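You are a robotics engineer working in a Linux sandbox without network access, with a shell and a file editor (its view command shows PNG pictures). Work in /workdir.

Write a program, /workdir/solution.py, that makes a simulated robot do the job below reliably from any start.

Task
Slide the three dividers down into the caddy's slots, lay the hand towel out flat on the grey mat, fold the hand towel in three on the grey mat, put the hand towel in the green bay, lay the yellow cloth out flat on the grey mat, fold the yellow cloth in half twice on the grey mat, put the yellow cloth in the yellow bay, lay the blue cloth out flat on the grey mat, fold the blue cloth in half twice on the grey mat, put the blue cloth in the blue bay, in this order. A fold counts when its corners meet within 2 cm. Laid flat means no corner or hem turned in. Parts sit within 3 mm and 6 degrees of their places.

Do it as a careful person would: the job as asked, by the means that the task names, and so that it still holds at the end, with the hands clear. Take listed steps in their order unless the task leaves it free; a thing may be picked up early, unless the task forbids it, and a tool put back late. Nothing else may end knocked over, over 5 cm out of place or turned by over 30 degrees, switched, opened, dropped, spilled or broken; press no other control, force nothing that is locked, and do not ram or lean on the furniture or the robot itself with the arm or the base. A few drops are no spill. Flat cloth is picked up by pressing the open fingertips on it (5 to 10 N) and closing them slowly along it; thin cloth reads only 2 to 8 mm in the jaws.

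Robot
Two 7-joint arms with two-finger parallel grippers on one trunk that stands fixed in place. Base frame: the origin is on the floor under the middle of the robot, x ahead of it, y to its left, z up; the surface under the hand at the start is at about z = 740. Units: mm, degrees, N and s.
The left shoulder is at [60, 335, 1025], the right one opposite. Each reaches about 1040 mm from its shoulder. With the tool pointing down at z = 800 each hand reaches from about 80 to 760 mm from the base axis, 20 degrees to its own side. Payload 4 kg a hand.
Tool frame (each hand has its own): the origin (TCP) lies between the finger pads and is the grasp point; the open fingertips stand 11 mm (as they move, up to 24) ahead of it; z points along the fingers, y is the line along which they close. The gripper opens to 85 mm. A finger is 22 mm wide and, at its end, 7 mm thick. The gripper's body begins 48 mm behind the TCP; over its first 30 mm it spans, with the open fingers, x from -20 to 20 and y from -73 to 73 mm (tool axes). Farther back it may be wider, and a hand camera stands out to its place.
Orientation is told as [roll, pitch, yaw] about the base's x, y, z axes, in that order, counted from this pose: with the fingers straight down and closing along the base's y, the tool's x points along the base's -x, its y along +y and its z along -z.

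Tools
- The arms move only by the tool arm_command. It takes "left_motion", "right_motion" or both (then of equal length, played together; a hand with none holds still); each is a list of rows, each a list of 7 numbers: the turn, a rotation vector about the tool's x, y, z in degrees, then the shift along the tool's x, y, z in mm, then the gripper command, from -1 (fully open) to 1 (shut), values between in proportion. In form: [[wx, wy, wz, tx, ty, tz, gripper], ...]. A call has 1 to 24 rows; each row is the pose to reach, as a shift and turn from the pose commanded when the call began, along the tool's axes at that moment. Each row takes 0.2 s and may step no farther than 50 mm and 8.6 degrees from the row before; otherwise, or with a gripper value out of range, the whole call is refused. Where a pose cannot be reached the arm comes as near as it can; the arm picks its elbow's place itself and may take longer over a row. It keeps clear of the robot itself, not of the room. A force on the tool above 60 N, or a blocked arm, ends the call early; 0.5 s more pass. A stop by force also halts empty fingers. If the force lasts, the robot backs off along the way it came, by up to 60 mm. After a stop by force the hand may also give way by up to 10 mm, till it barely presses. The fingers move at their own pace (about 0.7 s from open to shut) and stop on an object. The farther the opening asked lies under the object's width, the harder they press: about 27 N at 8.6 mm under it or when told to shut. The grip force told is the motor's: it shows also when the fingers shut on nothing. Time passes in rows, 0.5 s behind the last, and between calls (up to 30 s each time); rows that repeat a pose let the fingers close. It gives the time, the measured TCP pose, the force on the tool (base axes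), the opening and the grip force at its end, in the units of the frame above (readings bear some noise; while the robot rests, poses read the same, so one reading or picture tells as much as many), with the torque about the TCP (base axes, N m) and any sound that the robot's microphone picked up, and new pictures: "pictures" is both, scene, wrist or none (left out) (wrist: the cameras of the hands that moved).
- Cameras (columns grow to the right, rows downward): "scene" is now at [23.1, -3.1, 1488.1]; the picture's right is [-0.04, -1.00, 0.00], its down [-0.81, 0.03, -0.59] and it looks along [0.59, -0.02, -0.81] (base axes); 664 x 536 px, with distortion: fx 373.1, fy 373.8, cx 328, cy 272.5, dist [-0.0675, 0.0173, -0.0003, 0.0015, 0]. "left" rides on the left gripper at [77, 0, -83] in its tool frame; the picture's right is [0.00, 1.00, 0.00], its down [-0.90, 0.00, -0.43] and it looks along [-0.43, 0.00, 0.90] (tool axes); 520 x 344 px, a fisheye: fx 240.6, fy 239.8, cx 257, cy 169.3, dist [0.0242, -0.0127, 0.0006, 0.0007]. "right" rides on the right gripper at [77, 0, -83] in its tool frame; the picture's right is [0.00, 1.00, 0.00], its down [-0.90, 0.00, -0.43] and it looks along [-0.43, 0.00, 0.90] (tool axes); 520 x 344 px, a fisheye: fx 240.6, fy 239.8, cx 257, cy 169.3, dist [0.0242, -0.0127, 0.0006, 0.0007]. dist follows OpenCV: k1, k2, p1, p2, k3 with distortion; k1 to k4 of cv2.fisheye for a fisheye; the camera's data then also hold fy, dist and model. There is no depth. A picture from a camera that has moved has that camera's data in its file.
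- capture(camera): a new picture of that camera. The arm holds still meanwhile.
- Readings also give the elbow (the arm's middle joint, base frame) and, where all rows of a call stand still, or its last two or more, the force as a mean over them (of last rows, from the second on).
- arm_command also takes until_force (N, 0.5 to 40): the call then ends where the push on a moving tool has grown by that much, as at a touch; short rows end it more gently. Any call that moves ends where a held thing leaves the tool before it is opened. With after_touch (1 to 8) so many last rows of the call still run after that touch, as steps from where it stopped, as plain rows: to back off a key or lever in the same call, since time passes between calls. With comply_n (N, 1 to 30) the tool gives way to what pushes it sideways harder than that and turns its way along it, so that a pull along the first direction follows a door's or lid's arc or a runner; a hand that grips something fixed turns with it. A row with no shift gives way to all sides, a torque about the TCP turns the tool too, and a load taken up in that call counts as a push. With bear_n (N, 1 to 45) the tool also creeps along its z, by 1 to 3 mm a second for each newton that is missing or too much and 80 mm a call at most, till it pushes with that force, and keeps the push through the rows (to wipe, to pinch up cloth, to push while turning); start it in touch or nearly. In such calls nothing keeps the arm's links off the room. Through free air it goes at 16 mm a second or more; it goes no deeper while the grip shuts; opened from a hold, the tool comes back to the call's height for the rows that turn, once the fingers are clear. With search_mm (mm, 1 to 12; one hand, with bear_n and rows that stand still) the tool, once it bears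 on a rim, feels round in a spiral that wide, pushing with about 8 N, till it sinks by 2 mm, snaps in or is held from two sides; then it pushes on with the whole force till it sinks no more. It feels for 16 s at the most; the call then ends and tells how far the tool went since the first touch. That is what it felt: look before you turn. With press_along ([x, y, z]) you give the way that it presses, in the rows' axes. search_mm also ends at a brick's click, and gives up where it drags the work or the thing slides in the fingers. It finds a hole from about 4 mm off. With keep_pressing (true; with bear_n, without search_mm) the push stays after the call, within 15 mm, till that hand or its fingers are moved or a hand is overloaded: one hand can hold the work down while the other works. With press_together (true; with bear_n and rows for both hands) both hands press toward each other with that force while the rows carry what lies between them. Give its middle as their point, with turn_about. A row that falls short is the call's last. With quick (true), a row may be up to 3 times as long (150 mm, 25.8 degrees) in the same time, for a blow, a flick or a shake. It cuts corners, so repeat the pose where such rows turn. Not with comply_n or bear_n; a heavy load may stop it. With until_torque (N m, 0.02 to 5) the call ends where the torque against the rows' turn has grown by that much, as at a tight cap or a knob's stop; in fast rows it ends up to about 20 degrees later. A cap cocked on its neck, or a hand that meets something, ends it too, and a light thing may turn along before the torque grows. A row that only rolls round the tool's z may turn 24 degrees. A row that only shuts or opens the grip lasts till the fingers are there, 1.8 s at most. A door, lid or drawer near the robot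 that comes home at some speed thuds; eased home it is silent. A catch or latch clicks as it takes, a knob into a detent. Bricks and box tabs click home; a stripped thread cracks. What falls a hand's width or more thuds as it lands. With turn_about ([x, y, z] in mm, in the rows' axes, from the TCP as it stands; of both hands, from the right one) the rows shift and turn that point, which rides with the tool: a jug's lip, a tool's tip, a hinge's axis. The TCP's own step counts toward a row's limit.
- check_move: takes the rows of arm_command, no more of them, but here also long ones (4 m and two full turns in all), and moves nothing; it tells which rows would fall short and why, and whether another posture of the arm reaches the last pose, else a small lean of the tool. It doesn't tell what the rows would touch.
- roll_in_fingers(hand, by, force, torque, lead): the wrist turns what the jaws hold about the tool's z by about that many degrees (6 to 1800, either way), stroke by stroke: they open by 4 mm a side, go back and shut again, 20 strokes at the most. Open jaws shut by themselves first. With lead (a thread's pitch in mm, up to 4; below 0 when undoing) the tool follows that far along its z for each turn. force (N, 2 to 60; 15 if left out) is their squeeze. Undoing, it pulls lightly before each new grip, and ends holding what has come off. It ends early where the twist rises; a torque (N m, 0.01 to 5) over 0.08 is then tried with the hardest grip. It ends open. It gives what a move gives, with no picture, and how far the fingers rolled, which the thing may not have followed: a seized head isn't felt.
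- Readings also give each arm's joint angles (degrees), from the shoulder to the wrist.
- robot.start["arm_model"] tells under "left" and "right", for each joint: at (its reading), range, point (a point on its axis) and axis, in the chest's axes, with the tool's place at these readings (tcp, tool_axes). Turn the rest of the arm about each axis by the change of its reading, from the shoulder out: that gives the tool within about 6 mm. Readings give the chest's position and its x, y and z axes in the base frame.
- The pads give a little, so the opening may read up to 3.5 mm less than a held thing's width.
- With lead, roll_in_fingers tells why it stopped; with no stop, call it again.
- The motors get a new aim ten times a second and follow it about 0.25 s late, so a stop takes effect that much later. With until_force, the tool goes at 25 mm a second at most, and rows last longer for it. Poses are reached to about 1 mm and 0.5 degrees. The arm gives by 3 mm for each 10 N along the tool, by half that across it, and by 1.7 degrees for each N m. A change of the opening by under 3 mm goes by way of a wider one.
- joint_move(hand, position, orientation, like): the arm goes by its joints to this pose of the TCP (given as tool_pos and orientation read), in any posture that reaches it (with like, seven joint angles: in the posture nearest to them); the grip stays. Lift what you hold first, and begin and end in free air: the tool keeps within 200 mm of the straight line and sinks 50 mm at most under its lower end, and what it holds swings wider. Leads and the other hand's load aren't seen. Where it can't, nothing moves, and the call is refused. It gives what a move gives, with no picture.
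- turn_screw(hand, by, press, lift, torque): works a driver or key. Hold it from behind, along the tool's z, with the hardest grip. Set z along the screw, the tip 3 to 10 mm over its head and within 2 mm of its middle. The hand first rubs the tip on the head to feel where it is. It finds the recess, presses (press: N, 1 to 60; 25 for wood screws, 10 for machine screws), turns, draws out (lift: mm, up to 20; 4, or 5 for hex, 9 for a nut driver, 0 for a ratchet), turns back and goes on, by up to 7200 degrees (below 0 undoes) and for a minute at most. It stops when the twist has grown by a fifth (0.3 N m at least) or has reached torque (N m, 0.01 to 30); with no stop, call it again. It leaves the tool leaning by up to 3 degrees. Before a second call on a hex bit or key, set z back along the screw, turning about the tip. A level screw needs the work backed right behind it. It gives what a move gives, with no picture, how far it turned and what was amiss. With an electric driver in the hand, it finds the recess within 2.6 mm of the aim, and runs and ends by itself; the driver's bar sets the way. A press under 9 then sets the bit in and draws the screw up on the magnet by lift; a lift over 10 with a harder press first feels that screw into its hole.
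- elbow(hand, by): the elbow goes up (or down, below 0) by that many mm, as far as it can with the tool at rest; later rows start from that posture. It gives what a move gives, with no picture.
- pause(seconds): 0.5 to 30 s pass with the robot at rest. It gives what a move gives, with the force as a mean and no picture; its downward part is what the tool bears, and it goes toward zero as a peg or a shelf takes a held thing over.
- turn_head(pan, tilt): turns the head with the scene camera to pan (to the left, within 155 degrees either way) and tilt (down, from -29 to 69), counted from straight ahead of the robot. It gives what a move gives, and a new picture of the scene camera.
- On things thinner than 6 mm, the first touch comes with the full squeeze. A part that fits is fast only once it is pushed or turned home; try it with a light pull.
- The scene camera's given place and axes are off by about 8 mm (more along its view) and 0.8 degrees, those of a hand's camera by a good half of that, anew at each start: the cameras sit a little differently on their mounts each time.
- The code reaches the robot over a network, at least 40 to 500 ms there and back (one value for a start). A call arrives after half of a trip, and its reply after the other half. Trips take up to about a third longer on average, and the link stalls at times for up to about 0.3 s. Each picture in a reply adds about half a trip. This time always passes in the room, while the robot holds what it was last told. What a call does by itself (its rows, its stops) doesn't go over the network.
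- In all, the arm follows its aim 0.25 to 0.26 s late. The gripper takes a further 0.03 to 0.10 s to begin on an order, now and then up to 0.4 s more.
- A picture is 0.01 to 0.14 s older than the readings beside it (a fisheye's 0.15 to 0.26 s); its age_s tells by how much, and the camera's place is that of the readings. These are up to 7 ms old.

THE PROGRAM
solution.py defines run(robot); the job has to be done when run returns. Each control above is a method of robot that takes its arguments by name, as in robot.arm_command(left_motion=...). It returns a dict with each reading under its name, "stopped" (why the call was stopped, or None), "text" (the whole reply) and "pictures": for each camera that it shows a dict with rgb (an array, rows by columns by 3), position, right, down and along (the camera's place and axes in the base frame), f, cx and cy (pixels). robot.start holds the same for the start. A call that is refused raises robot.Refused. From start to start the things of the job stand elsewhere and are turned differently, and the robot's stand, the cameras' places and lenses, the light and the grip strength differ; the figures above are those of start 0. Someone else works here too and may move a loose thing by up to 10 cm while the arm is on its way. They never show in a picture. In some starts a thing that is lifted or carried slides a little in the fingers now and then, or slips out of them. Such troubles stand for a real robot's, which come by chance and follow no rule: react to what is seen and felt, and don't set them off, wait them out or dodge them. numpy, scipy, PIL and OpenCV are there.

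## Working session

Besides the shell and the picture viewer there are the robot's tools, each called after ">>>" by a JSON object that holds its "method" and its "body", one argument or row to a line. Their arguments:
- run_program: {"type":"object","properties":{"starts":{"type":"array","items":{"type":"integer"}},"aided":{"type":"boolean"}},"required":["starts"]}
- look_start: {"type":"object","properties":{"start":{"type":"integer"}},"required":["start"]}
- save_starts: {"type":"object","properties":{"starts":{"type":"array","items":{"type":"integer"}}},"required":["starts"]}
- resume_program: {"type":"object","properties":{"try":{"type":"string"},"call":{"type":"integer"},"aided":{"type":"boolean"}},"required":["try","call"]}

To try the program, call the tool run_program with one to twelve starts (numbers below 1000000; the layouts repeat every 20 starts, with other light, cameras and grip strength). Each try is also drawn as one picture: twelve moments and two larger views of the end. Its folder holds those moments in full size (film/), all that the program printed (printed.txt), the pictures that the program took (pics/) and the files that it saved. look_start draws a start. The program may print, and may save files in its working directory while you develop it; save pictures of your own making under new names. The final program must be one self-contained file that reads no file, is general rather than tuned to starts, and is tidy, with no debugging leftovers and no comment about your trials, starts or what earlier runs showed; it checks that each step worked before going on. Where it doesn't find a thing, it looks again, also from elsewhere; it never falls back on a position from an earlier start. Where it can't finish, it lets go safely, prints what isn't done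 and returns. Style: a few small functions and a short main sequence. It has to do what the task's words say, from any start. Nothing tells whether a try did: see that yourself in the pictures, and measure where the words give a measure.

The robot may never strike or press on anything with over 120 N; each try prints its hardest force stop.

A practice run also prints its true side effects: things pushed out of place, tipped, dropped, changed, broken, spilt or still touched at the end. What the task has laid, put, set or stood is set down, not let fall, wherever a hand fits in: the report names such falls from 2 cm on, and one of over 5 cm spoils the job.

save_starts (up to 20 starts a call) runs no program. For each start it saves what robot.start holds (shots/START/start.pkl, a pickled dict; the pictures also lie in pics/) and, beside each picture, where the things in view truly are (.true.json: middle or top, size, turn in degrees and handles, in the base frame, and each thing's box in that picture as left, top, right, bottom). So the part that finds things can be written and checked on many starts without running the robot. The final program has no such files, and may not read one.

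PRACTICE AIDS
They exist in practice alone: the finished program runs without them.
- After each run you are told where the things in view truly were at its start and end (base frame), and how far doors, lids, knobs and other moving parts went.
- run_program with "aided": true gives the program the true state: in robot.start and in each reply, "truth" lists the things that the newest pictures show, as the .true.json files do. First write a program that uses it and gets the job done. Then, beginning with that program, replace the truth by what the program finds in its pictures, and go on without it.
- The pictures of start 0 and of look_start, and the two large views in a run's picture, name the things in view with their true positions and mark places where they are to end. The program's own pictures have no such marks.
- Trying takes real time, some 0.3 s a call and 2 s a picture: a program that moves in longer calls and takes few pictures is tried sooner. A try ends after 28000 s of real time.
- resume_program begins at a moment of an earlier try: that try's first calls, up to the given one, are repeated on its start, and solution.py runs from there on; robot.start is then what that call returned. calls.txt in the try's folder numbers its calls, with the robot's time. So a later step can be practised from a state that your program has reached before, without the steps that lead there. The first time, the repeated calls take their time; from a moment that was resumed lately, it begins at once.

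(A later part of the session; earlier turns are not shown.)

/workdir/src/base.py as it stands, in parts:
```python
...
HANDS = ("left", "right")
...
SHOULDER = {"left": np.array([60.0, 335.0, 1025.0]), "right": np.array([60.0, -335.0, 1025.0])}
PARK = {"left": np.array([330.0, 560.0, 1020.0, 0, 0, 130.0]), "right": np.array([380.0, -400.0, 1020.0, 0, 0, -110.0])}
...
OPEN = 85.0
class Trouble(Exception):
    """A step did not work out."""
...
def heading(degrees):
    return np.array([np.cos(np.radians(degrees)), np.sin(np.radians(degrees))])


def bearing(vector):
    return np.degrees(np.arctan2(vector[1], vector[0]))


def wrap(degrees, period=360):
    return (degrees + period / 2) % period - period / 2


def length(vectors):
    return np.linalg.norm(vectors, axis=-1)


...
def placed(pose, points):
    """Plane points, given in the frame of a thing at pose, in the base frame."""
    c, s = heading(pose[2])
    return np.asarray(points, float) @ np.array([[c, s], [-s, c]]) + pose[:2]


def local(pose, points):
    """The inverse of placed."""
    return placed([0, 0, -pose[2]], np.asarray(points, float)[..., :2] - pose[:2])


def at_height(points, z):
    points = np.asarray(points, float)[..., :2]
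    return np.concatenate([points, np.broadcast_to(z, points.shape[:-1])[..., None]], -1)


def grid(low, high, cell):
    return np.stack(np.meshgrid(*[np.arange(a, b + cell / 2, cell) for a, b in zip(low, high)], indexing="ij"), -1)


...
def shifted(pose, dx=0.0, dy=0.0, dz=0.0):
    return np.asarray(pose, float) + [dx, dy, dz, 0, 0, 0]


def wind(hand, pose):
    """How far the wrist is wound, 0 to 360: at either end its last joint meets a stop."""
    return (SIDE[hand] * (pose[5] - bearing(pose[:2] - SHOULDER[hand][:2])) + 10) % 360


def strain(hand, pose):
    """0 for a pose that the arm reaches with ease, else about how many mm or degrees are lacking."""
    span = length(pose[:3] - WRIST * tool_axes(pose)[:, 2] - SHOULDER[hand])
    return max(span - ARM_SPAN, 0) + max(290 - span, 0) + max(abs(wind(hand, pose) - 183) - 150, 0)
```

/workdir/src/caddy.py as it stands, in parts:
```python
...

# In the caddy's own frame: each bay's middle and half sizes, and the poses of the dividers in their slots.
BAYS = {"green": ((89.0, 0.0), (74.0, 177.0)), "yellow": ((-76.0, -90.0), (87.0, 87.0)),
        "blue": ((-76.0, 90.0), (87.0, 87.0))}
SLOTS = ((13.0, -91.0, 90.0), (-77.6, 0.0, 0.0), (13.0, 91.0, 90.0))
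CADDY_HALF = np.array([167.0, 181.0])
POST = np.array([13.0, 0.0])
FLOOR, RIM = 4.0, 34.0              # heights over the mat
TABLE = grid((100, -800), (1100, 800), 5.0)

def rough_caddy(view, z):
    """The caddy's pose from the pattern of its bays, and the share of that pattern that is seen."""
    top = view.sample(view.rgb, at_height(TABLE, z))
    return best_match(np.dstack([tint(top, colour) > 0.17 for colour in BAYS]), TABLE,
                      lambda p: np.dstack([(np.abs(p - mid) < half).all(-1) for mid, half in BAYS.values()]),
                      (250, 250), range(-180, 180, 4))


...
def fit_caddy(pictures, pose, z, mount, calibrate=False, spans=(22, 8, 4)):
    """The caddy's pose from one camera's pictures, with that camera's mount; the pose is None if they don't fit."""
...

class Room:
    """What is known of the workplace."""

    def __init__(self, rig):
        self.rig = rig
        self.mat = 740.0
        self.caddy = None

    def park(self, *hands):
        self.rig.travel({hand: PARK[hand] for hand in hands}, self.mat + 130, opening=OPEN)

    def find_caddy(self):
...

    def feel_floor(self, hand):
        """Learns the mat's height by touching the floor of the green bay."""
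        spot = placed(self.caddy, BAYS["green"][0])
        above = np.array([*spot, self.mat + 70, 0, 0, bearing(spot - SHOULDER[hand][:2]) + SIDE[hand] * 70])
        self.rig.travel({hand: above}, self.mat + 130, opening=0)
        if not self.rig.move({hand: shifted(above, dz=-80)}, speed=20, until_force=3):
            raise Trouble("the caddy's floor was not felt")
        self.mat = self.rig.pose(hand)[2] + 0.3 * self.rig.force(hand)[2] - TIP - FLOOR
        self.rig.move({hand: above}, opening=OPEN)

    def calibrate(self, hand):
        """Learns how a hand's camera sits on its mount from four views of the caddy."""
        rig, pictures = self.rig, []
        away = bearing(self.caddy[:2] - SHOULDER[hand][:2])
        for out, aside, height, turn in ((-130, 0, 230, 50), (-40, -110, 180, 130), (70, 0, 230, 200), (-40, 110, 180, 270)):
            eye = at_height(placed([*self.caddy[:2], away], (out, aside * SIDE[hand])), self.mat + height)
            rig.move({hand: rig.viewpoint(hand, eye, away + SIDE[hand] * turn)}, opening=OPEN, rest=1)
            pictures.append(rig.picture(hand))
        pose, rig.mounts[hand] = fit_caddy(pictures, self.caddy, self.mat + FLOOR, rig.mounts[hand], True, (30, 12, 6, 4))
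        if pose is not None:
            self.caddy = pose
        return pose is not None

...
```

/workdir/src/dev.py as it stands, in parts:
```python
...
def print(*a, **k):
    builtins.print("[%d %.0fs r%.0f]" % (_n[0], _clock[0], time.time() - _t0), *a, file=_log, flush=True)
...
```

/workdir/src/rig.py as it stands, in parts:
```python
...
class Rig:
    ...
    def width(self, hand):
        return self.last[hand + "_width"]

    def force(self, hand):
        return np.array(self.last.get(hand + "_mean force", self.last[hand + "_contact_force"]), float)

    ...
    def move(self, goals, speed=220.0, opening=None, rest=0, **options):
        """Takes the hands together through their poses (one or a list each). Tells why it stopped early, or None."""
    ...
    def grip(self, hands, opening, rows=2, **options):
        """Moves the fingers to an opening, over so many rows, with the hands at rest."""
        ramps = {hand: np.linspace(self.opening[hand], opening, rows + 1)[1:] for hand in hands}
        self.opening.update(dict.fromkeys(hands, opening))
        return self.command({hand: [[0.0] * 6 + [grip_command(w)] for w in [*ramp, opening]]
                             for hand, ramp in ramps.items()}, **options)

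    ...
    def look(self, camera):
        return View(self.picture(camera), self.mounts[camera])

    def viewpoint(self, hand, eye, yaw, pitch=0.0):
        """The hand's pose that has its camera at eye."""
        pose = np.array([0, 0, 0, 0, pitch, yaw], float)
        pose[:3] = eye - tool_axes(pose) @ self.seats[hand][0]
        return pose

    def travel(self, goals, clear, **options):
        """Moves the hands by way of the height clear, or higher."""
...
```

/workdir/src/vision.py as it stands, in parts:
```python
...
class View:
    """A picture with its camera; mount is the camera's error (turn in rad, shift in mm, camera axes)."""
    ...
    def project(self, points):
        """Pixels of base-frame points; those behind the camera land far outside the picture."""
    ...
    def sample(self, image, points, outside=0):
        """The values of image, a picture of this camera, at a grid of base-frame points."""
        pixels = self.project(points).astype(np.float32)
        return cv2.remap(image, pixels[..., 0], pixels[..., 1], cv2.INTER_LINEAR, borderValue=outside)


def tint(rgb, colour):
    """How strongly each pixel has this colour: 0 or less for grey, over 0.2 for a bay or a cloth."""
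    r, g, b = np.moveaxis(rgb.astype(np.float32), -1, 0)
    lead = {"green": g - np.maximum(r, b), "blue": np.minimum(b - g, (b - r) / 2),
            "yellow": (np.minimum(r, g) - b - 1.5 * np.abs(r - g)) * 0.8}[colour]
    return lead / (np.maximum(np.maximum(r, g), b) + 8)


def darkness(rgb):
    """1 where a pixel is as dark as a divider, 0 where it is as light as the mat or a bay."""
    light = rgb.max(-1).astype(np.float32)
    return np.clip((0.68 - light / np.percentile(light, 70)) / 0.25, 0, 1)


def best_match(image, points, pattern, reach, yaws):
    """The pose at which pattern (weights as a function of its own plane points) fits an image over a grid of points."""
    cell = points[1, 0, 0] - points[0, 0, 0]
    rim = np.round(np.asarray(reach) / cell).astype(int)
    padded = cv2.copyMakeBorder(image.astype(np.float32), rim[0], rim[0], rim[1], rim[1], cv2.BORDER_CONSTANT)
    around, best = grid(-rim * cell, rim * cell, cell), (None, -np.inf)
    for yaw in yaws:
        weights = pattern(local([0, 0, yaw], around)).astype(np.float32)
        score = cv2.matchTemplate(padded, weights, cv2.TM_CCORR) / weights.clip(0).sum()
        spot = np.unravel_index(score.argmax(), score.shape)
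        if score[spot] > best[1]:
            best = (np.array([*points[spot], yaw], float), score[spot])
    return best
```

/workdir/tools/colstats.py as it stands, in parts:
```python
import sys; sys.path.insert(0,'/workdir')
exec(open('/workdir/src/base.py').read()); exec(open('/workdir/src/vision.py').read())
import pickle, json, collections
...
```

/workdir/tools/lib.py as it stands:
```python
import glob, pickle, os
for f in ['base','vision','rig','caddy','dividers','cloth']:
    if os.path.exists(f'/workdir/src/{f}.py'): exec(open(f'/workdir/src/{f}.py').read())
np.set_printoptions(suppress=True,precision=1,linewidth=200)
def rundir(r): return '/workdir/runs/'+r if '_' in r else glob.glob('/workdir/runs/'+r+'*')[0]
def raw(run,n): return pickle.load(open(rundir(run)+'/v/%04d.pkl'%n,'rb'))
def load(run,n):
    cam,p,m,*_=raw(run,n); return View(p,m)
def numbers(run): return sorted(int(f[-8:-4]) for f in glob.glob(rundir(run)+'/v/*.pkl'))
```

View /workdir/view/m.png

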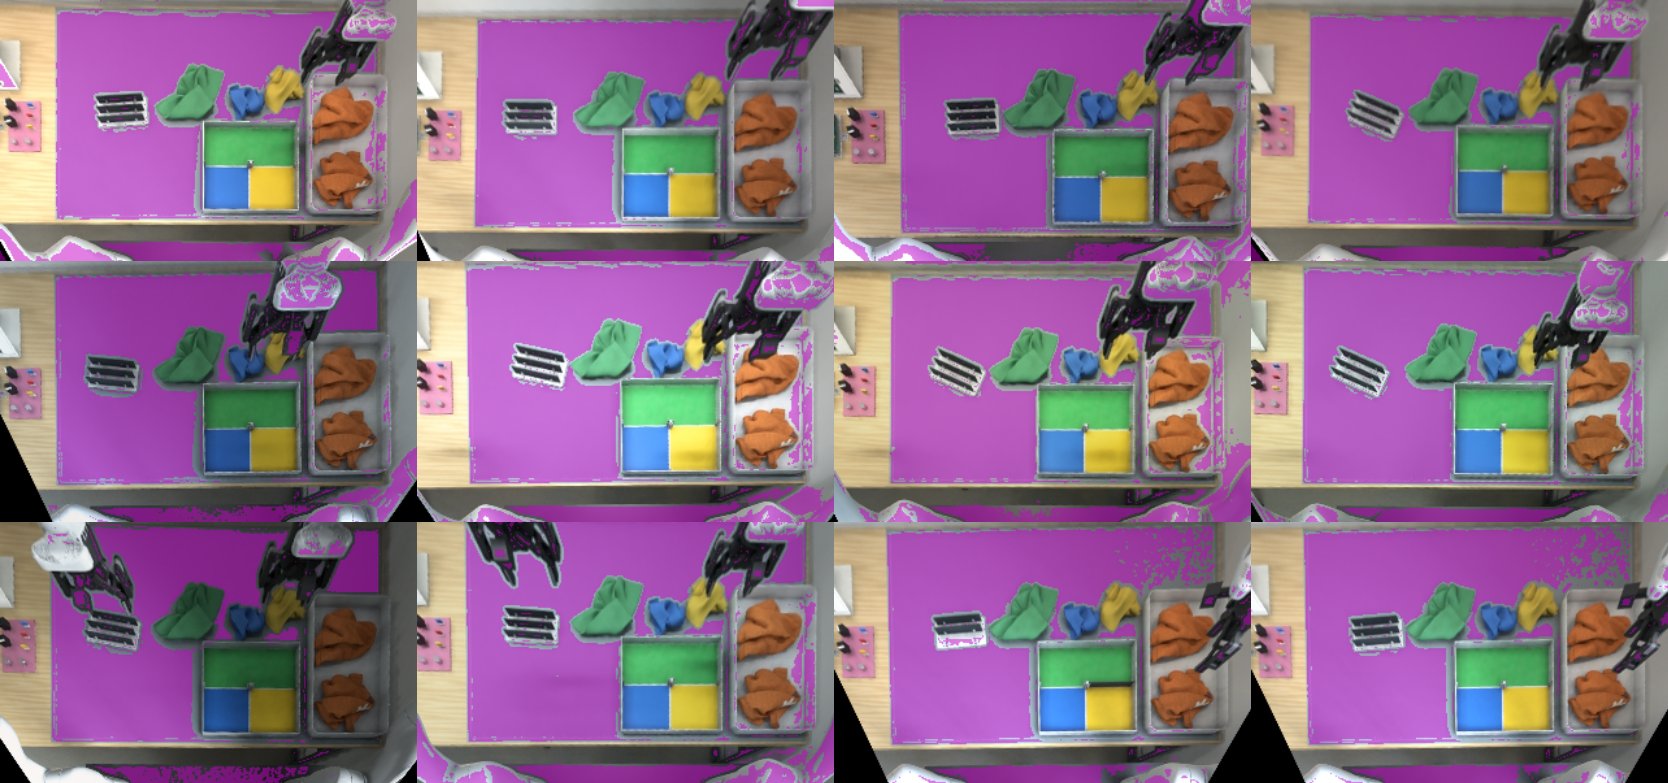

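```bash
cd /workdir; python3 - <<'EOF'
s=open('src/vision.py').read()
s=s[:s.index('def darkness')]+'''def darkness(rgb):
    """1 where a pixel is as dark as a divider, 0 where it is as light as the mat, a bay or their shadows."""
    light = (rgb * np.float32([1.3, 1.15, 1.0])).max(-1)
    return np.clip((0.6 - light / np.percentile(light, 72)) / 0.2, 0, 1).astype(np.float32)


def matches(image, points, pattern, reach, yaws):
    """At each of a grid of points: how well pattern (weights over its own plane) fits the image, and at which yaw."""
    cell = points[1, 0, 0] - points[0, 0, 0]
    rim = np.round(np.asarray(reach) / cell).astype(int)
    padded = cv2.copyMakeBorder(image.astype(np.float32), rim[0], rim[0], rim[1], rim[1], cv2.BORDER_CONSTANT)
    around = grid(-rim * cell, rim * cell, cell)
    scores, turns = np.full(points.shape[:2], -np.inf), np.zeros(points.shape[:2])
    for yaw in yaws:
        weights = pattern(local([0, 0, yaw], around)).astype(np.float32)
        score = cv2.matchTemplate(padded, weights, cv2.TM_CCORR) / weights.clip(0).sum()
        turns[score > scores] = yaw
        scores = np.maximum(scores, score)
    return scores, turns


def peak(points, scores, turns):
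    spot = np.unravel_index(scores.argmax(), scores.shape)
    return np.array([*points[spot], turns[spot]]), scores[spot]


def lookup(image, points, spots):
    """The values at spots of an image that lies over a grid of points."""
    index = (np.asarray(spots) - points[0, 0]) / (points[1, 0, 0] - points[0, 0, 0])
    return ndimage.map_coordinates(image, np.moveaxis(index, -1, 0), np.float32, order=1, mode="nearest")


def fit_box(image, points, pose, half, give=0.0):
    """Refines the pose of a box that is 1 in the image; its half sizes may change if give is not 0.

    Returns the pose, the half sizes and the contrast across the outline.
    """
    def contrast(x):
        border = outline * (half + give * x[3:])
        inner, outer = (lookup(smooth, points, placed(x[:3], border + k * normals)) for k in (-1.6, 1.6))
        return np.mean(inner - outer)

    long, short = np.linspace(-0.94, 0.94, 24), np.linspace(-0.6, 0.6, 8)
    outline = np.array([(u, k) for k in (-1, 1) for u in long] + [(k, v) for k in (-1, 1) for v in short])
    normals = np.trunc(outline)
    smooth = ndimage.gaussian_filter(image, 1.1)
    x = np.array([*pose, 0, 0])
    for step in (3.0, 1.0):
        simplex = x + step * np.vstack([np.zeros(5), np.diag([1, 1, 0.6, 1, 1])])
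        x = minimize(lambda x: -contrast(x), x, method="Nelder-Mead", options={"initial_simplex": simplex}).x
    return x[:3], half + give * x[3:], contrast(x)
'''
open('src/vision.py','w').write(s)
s=open('src/caddy.py').read()
s=s.replace('''    return best_match(np.dstack([tint(top, colour) > 0.17 for colour in BAYS]), TABLE,
                      lambda p: np.dstack([(np.abs(p - mid) < half).all(-1) for mid, half in BAYS.values()]),
                      (250, 250), range(-180, 180, 4))''','''    return peak(TABLE, *matches(np.dstack([tint(top, colour) > 0.17 for colour in BAYS]), TABLE,
                                lambda p: np.dstack([(np.abs(p - mid) < half).all(-1) for mid, half in BAYS.values()]),
                                (250, 250), range(-180, 180, 4)))''')
s=s.replace('''class Room:''','''def bare_mat(view, z, caddy):
    """Which points of TABLE show nothing but the mat, which is the plain grey surface round the caddy."""
    top = view.sample(view.rgb, at_height(TABLE, z)).astype(np.float32)
    logs = np.log(cv2.GaussianBlur(top, (0, 0), 0.7) + 4)
    hue = logs[..., ::2] - logs[..., 1:2]
    beyond = (np.abs(local(caddy, TABLE)) - CADDY_HALF).max(-1)
    plain = (ndimage.gaussian_gradient_magnitude(logs[..., 1], 0.7) < 0.035) & (beyond > 0)
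    near = plain & (beyond > 30) & (beyond < 250) & (length(hue) < 0.25) & (top.max(-1) > 70)
    return largest(plain & (length(hue - np.median(hue[near], axis=0)) < 0.08))


def largest(mask):
    labels, count = ndimage.label(mask)
    return labels == np.bincount(labels[mask]).argmax() if count else mask


class Room:''')
s=s.replace('''        self.caddy = None
''','''        self.caddy = None
        self.free = None
        self.filled = []
''')
s=s.replace('''    def feel_floor(''','''    def map_mat(self, view):
        """Notes where the mat is free; the faint lines printed on it count as free."""
        bare = bare_mat(view, self.mat, self.caddy)
        self.free = bare | ~ndimage.binary_opening(~bare, np.ones((3, 3)), border_value=1)

    def free_spot(self, half, wish):
        """The middle, nearest to wish, of an upright box of free mat; where there is none, of the freest box."""
        size = 2 * np.round(np.asarray(half) / 5).astype(int) + 1
        taken = ndimage.uniform_filter((~self.free).astype(np.float32), size, mode="constant", cval=1) * size.prod()
        cost = 20 * np.maximum(taken - 2, 0) + length(TABLE - wish)
        return TABLE[np.unravel_index(cost.argmin(), cost.shape)]

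    def feel_floor(''')
s=s.replace('''((-130, 0, 230, 50), (-40, -110, 180, 130), (70, 0, 230, 200), (-40, 110, 180, 270)):''','''SURVEY_VIEWS:''')
s=s.replace('''TABLE = grid''','''# Views for calibration: the camera's place (outward from the shoulder, aside, up) and the wrist's turn.
SURVEY_VIEWS = ((-150, 0, 210, 45), (-50, -140, 170, 100), (0, 0, 230, 150), (90, 0, 190, 200), (-50, 140, 170, 270))
TABLE = grid''').replace("from four views of","from several views of")
open('src/caddy.py','w').write(s)
EOF
cat > src/dividers.py <<'EOF'


# ---------------------------------------------------------------- the dividers

PLATE = np.array([86.0, 15.0])      # half the length and half the height of a divider
PLATE_GRASP = 24.0                  # the TCP's height over a held divider's middle
PLATE_CARRY = 60.0                  # the height of a carried divider's lower edge over the mat
HANDY = np.array([420.0, 120.0])    # both hands work easily about here


def other(hand):
    return HANDS[hand == "left"]


def easiest(hand, poses):
    return min(poses, key=lambda pose: strain(hand, pose) + 0.01 * abs(wind(hand, pose) - 170))


def slot_frame(caddy, slot):
    """A slot's pose, with its yaw pointing at the post."""
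    return np.array([*placed(caddy, slot[:2]), caddy[2] + bearing(POST - slot[:2])])


def dark_bars(room, view, points, breadths):
    """Dark bars as long as a divider, as (pose, breadth), best first; dividers in their slots are left out."""
    def bar(p, breadth):
        u, v = np.moveaxis(np.abs(p), -1, 0)
        inside, beside = (u < 86) & (v < breadth / 2), (u < 100) & (v < breadth / 2 + 8)
        return inside - (beside & ~inside) * 0.8 * inside.sum() / (beside & ~inside).sum()

    dark = darkness(view.rgb)
    for frame in (slot_frame(room.caddy, slot) for slot in room.filled):
        corners = [at_height(placed(frame, (u, v)), room.mat + z) for u in (-88, 0, 88) for v in (-5, 5) for z in (0, RIM + 2)]
        cv2.fillConvexPoly(dark, cv2.convexHull(np.int32(view.project(corners))), 0)
    dark = view.sample(dark, at_height(points, room.mat + 17))
    found = [matches(dark, points, lambda p: bar(p, breadth), (104, 104), range(0, 180, 3)) for breadth in breadths]
    bars = []
    for _ in range(6):
        (pose, score), breadth = max(zip((peak(points, *maps) for maps in found), breadths), key=lambda f: f[0][1])
        if score < 0.3:
            break
        bars.append((pose, breadth))
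        for scores, _ in found:
            scores[(np.abs(local(pose, points)) < (130, 24)).all(-1)] = 0
    return bars


def look_at_bar(room, hand, guess):
    """Looks straight down on the divider nearest to guess. Gives its pose and its breadth as seen, or None."""
    rig = room.rig
    for _ in range(3):
        rig.travel({hand: easiest(hand, [
            rig.viewpoint(hand, at_height(guess[:2] - 45 * heading(yaw), room.mat + 255), yaw, pitch)
            for yaw in (guess[2], guess[2] + 180) for pitch in (0, 10)])}, room.mat + 110, opening=OPEN, rest=1)
        view = rig.look(hand)
        bars = dark_bars(room, view, grid(guess[:2] - 130, guess[:2] + 130, 2.0), (5, 14, 30))
        if not bars:
            return None
        pose, breadth = min(bars, key=lambda bar: length(bar[0][:2] - guess[:2]) - 4 * bar[1] * (bar[1] > 20))
        points = grid(pose[:2] - 110, pose[:2] + 110, 1.0)
        dark = view.sample(darkness(view.rgb), at_height(points, room.mat + (12 if breadth > 20 else 28)))
        pose, half, _ = fit_box(dark, points, pose, np.array([86, breadth / 2]), give=1.0)
        if (np.abs(local(pose, guess)) < (25, 12)).all():
            return pose, 2 * abs(half[1])
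        guess = pose
    return None


def find_divider(room):
    """A divider that is in no slot yet: the hand to take it with, its pose and its breadth seen from above."""
    view = room.rig.look("scene")
    room.map_mat(view)
    points = grid((200, -500), (950, 700), 3.0)
    guesses = [pose for pose, _ in dark_bars(room, view, points, (12, 26))]
    for guess in sorted(guesses, key=lambda pose: pose[0] + 0.1 * abs(pose[1] - 200)) + [np.array([*room.caddy[:2], 0])]:
        hand = min(HANDS, key=lambda h: length(guess[:2] - SHOULDER[h][:2]))
        found = look_at_bar(room, hand, guess)
        if found:
            return hand, *found
        room.park(hand)
    raise Trouble("no divider is to be seen")


def holding_pose(hand, pose, z, lean):
    """A hand's pose for an upright divider with its middle at pose and z, leaning along it toward the shoulder."""
    yaws = (pose[2], pose[2] + 180)
    return easiest(hand, [np.array([*(pose[:2] + 0.4 * lean * heading(yaw)), z + PLATE_GRASP, 0, lean, yaw]) for yaw in yaws])


def clamp_bar(room, hand, pose, opening):
    """Straddles a fallen divider, feels for what it lies on and shuts. Gives the width that is held."""
    rig = room.rig
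    above = easiest(hand, [np.array([*pose[:2], room.mat + 85, 0, 0, yaw]) for yaw in (pose[2], pose[2] + 180)])
    rig.move({hand: above}, opening=opening)
    rig.move({hand: shifted(above, dz=-72)}, speed=25, until_force=3)
    rig.grip([hand], 0, rows=8, bear_n=2)
    rig.move({hand: shifted(rig.pose(hand), dz=15)}, speed=40)
    return rig.width(hand)


def lay_bar(room, hand, spot):
    """Lays a divider that is held by its edges flat on the free mat, along x."""
    rig = room.rig
    above = easiest(hand, [np.array([*spot, room.mat + 60, 0, 0, yaw]) for yaw in (0, 180)])
    if not rig.travel({hand: above}, room.mat + 85, speed=150):
        rig.move({hand: shifted(above, dz=-45)}, speed=25, until_force=3)
    rig.grip([hand], 46)
    rig.move({hand: shifted(rig.pose(hand), dz=60)})


def hand_over(room, pose):
    """The left hand lifts a divider that lies flat along x by its edges, and the right one takes it by its faces."""
    rig = room.rig
    pose = np.array([*pose[:2], wrap(pose[2], 180)])
    if not 25 < clamp_bar(room, "left", np.array([*placed(pose, (50, 0)), pose[2]]), 46) < 33:
        raise Trouble("the fallen divider was missed")
    slant = np.sqrt(0.5)
    middle = at_height(pose[:2], room.mat + 60)
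    giver = np.array([*middle + (50, 20.5 * slant, 20.5 * slant), 45, 0, 180])
    taker = np.array([*middle + (-10, -PLATE_GRASP * slant, PLATE_GRASP * slant), 45, 0, 0])
    ready = shifted(taker, dy=-35, dz=35)
    if rig.move({"left": [shifted(rig.pose("left"), dz=30), giver]}, speed=100):
        raise Trouble("the fallen divider slipped")
    rig.travel({"right": shifted(ready, dy=-50, dz=50)}, room.mat + 140, opening=30)
    rig.move({"right": [ready, taker]}, speed=60)
    rig.grip(["right"], 0, rows=5)
    rig.grip(["left"], 48)
    rig.move({"left": shifted(giver, dy=70, dz=70)}, speed=100)
    room.park("left")
    rig.move({"right": np.array([*middle[:2], room.mat + PLATE_CARRY + 40, 0, 0, 0])}, speed=100)


def take_divider(room):
    """Takes a divider upright, from its holder or from where it fell. Gives the hand and its lean."""
    rig = room.rig
    for _ in range(3):
        hand, pose, breadth = find_divider(room)
        spot = room.free_spot((125, 70), HANDY)
        if breadth < 10:
            hold = holding_pose(hand, pose, room.mat + FLOOR + PLATE[1], 15.0)
            rig.move({hand: shifted(hold, dz=28)}, opening=26)
            if not rig.move({hand: hold}, speed=25, until_force=5):
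                rig.grip([hand], 0, rows=4)
            lifted = shifted(rig.pose(hand), dz=42)
            rig.move({hand: [lifted, np.array([*spot, *lifted[2:]])]}, speed=150)
            return hand, 15.0
        if hand == "left" and breadth > 26 and abs(wrap(pose[2], 180)) < 15 and length(pose[:2] - spot) < 160:
            hand_over(room, pose)
            return "right", 0.0
        if clamp_bar(room, hand, pose, 46) < 6:
            return hand, 0.0
        lay_bar(room, hand, spot)
        room.park(hand)
    raise Trouble("a fallen divider could not be taken up")


def plate_in_plane(view, frame, z):
    """A divider in the upright plane through frame: how far along it, how high and at what slope, and how plainly."""
    def rim(p):
        beyond = (np.abs(p) - PLATE).max(-1) - 0.5
        return np.where(np.abs(beyond) < 5, -np.sign(beyond), 0)

    points = grid((-160, -50), (160, 50), 1.0)
    dark = view.sample(darkness(view.rgb), at_height(placed(frame, points * [1, 0]), z + points[..., 1]))
    rough, _ = peak(points, *matches(dark, points, rim, (95, 60), range(-24, 25, 2)))
    pose, _, contrast = fit_box(dark, points, rough, PLATE + 0.7)
    return pose + [0, z, 0], contrast


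def watch_slot(room, hand, slot):
    """Brings a hand's camera to look at a slot from the side."""
    rig, frame = room.rig, slot_frame(room.caddy, slot)
    poses = [rig.viewpoint(hand, at_height(placed([*frame[:2], yaw], (-45, side * 175)), room.mat + 245), yaw)
             for yaw in (frame[2], frame[2] + 180) for side in (-1, 1)]
    pose = min(poses, key=lambda p: 10 * strain(hand, p) + length(p[:3] - SHOULDER[hand]) + 0.8 * abs(wind(hand, p) - 110))
    rig.travel({hand: pose}, room.mat + 130, opening=OPEN, rest=1)


def sight_caddy(room, hand):
    """A view from a hand's camera, and the caddy's pose as that camera sees it."""
    picture = room.rig.picture(hand)
    pose, mount = fit_caddy([picture], room.caddy, room.mat + FLOOR, room.rig.mounts[hand])
    if pose is None:
        raise Trouble("the caddy is not where it was")
    return View(picture, mount), pose


def push_in(room, hand, slot, overshoot):
    """Tips one end of the held divider into its slot, slides it up to the post, levels it and pushes it home."""
    def carrying(along, z, slope):
        """The hand's pose that has the divider's middle so far toward the post, at z, with that end sloping up."""
        offset = placed([0, 0, slope - seen[2]], (ahead - seen[0], now[2] - seen[1]))
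        facing = np.sign(heading(now[5]) @ heading(frame[2]))
        pitch = now[4] + facing * (seen[2] - slope)
        return np.array([*placed(frame, (along + offset[0], 0)), z + offset[1], 0, pitch, frame[2] + 90 - 90 * facing])

    rig = room.rig
    _, room.caddy = sight_caddy(room, hand)
    view, beside = sight_caddy(room, other(hand))
    now, frame, plane = rig.pose(hand), slot_frame(room.caddy, slot), slot_frame(beside, slot)
    ahead, aside = local(frame, now)
    plane[:2] = placed(plane, (0, aside))
    seen, contrast = plate_in_plane(view, plane, now[2] - PLATE_GRASP)
    print("seen", seen, contrast, room.caddy, beside, ahead, aside, now)
    if contrast < 0.3:
        raise Trouble("the divider is not seen in the hand")
    home, rim = room.mat + FLOOR + PLATE[1], room.mat + RIM + PLATE[1]
    rig.move({hand: carrying(-3, rim + 9, -3)}, speed=60)
    stopped = rig.move({hand: [carrying(-3, rim - 0.5, -3), carrying(overshoot, rim - 0.5, -3),
                               carrying(overshoot, rim - 4, 0), carrying(0, rim - 8, 0)]}, speed=14, rest=2)
    print("force", rig.force(hand), rig.last[hand + "_wrist_torque"], rig.pose(hand) - carrying(0, rim - 8, 0))
    if not stopped and rig.force(hand)[2] < 6:
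        rig.move({hand: carrying(0, home - 5, 0)}, speed=20, until_force=12)
        print("home", rig.force(hand), rig.pose(hand) - carrying(0, home, 0))
        if rig.pose(hand)[2] < carrying(0, home + 4, 0)[2]:
            return True
    rig.move({hand: carrying(0, room.mat + PLATE_CARRY + PLATE[1], 0)}, speed=60, rest=1)
    return False


def insert_divider(room, hand, lean, slot):
    rig = room.rig
    hover = holding_pose(hand, slot_frame(room.caddy, slot), room.mat + PLATE_CARRY + PLATE[1], lean)
    check_held(rig, hand)
    rig.travel({hand: hover}, hover[2], speed=160, rest=1)
    check_held(rig, hand)
    watch_slot(room, other(hand), slot)
    for overshoot in (0.7, 1.7, 0.0, 2.5):
        check_held(rig, hand)
        if push_in(room, hand, slot, overshoot):
            rig.grip([hand], 24)
            rig.move({hand: shifted(rig.pose(hand), dz=50)}, speed=100)
            return
    raise Trouble("the divider does not go in")


def check_held(rig, hand):
    if not 1.5 < rig.width(hand) < 6:
        raise Trouble("no divider is in the fingers")


def seated(room, hand, slot):
    """Whether a hand's camera shows a divider level and at the bottom of this slot."""
    watch_slot(room, hand, slot)
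    view, caddy = sight_caddy(room, hand)
    home = room.mat + FLOOR + PLATE[1]
    (along, z, slope), contrast = plate_in_plane(view, slot_frame(caddy, slot), home)
    print("seated", along, z - home, slope, contrast)
    return contrast > 0.3 and abs(along) < 9 and abs(z - home) < 3 and abs(slope) < 1.5


def fit_dividers(room):
    for slot in SLOTS:
        for _ in range(6):
            try:
                hand, lean = take_divider(room)
                insert_divider(room, hand, lean, slot)
                if seated(room, other(hand), slot):
                    room.filled.append(slot)
            except Trouble as trouble:
                print("Trying again:", trouble)
            let_go(room)
            if slot in room.filled:
                break
        else:
            raise Trouble("a slot is still empty")


def let_go(room):
    """Sets down on the free mat whatever the hands hold, and parks them."""
    rig = room.rig
    for hand in sorted(HANDS, key=lambda h: -rig.pose(h)[2]):
        if rig.opening[hand] == 0 and rig.width(hand) > 1.2:
            now = rig.pose(hand)
            above = np.array([*room.free_spot((125, 125), HANDY), room.mat + 90, 0, *now[4:]])
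            rig.travel({hand: above}, max(now[2], room.mat + 100), speed=150)
            rig.move({hand: shifted(above, dz=-72)}, speed=25, until_force=3)
            rig.grip([hand], 46)
        room.park(hand)
EOF
sed -i 's/^SLOTS = .*/SLOTS = ((13.0, -91.0), (-77.6, 0.0), (13.0, 91.0))/; s/and the poses of the dividers in their slots/and the middles of the slots/' src/caddy.py
python3 - <<'EOF'
s=open('/workdir/src/caddy.py').read()
s=s.replace('''        self.rig.travel({hand: PARK[hand] for hand in hands}, self.mat + 130, opening=OPEN)
''','''        """Lifts the hands clear, and only then opens them and takes them out of the head camera's way."""
        rig = self.rig
        away = [hand for hand in hands if length(rig.pose(hand)[:3] - PARK[hand][:3]) > 10]
        low = {hand: shifted(rig.pose(hand), dz=self.mat + 110 - rig.pose(hand)[2]) for hand in away}
        low = {hand: pose for hand, pose in low.items() if pose[2] > rig.pose(hand)[2] + 10}
        if low:
            rig.move(low)
        if away:
            rig.move({hand: PARK[hand] for hand in away}, opening=OPEN)
''')
open('/workdir/src/caddy.py','w').write(s)
EOF
cat > /tmp/a.py <<'EOF'
exec(open('/workdir/tools/lib.py').read())
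import time
room=Room(None); room.mat=740.8; room.caddy=np.array([442.4,-165,0.1])
for n in [25,45]:
    t=time.time(); room.filled=[SLOTS[0]] if n==45 else []
    print(n,dark_bars(room,load('007',n),grid((200, -500), (950, 700), 3.0),(12,26)),time.time()-t)
    room.map_mat(load('007',n)); print(room.free_spot((125,70),HANDY),room.free_spot((150,200),HANDY))
for n in [27,47,54]:
    t=time.time(); view=load('007',n); g=np.array([660,310.])
    bars=dark_bars(room,view,grid(g-130,g+130,2.0),(5,14,30)); print(n,bars,time.time()-t)
    for pose,breadth in bars:
        points = grid(pose[:2] - 110, pose[:2] + 110, 1.0)
        dark = view.sample(darkness(view.rgb), at_height(points, room.mat + (12 if breadth > 20 else 28)))
        print('   ',fit_box(dark, points, pose, np.array([86, breadth / 2]), give=1.0))
print(plate_in_plane(load('007',36),np.array([456.,-256.6,89.8]),803),plate_in_plane(load('007',41),np.array([455.,-256.6,89.8]),760))
EOF
python3 /tmp/a.py
```

```text
25 [(array([629., 310.,  96.]), 26), (array([704., 316.,  93.]), 26), (array([668., 313.,  96.]), 26), (array([ 215., -119.,   90.]), 26), (array([ 212., -416.,   90.]), 26), (array([ 512., -368.,    0.]), 26)] 0.8486833572387695
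[420. 125.] [420. 255.]
45 [(array([674., 316.,  96.]), 26), (array([710., 322.,  96.]), 26), (array([ 215., -119.,   90.]), 26), (array([ 212., -416.,   90.]), 26), (array([ 374., -371.,    3.]), 26), (array([ 512., -368.,    0.]), 26)] 0.7605063915252686
[420. 125.] [420. 255.]
27 [(array([704., 316.,  93.]), 14), (array([664., 320.,  93.]), 5), (array([628., 302.,  93.]), 5)] 0.4067385196685791
    (array([699.5, 314.6,  93.8]), array([80.2,  6.2]), np.float32(0.66660166))
    (array([663.1, 316.9,  93.6]), array([81.6,  3.5]), np.float32(0.6743125))
    (array([627.7, 307.4,  93.7]), array([75. ,  2.1]), np.float32(0.48252642))
47 [(array([708., 326.,  93.]), 5), (array([674., 302.,  93.]), 5)] 0.4411780834197998
    (array([707.2, 319.9,  93.8]), array([82.6,  3.5]), np.float32(0.6706569))
    (array([673.1, 311.6,  93.9]), array([76.3,  2.2]), np.float32(0.48496458))
54 [(array([718., 318.,  93.]), 14), (array([662., 292.,  93.]), 14), (array([566., 284., 111.]), 30), (array([596., 386.,  39.]), 30), (array([602., 286.,  42.]), 30), (array([628., 356.,  81.]), 30)] 0.3648228645324707
    (array([712.4, 300.2,  94.1]), array([73. ,  8.9]), np.float32(0.56961197))
    (array([658.3, 251.3,  94. ]), array([46.8, 10.4]), np.float32(0.6740526))
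    (array([563.5, 283.3, 113. ]), array([86.7, 12.5]), np.float32(0.32504517))
    (array([592.2, 389.1,  40.6]), array([84.7, 15.7]), np.float32(0.22351852))
    (array([609.3, 281.7,  46.2]), array([83.8,  5.3]), np.float32(0.2134421))
    (array([624.8, 362.5,  81.4]), array([90.,  1.]), np.float32(0.16676463))
(array([ -6.2, 803.5,  -0.6]), np.float32(0.627911)) (array([ -4.1, 759.5,  -0.2]), np.float32(0.62542677))
```

```bash
cd /workdir; ls; wc -l src/*.py; cat build.sh
```

```text
__pycache__
build.sh
exp
old
pics
runs
shots
solution.py
src
start0
tools
view
   83 src/base.py
  169 src/caddy.py
   50 src/dev.py
  279 src/dividers.py
  105 src/rig.py
  113 src/vision.py
  799 total
#!/bin/bash
# usage: build.sh experiment.py   (dev build)  |  build.sh (final build)
cd /workdir/src
parts=""; for f in base vision rig caddy dividers cloth main; do [ -f $f.py ] && parts="$parts $f.py"; done
if [ -n "$1" ]; then cat $parts dev.py ../exp/$1 > ../solution.py; else cat $parts > ../solution.py; fi
python3 -m py_compile ../solution.py && wc -l ../solution.py
```

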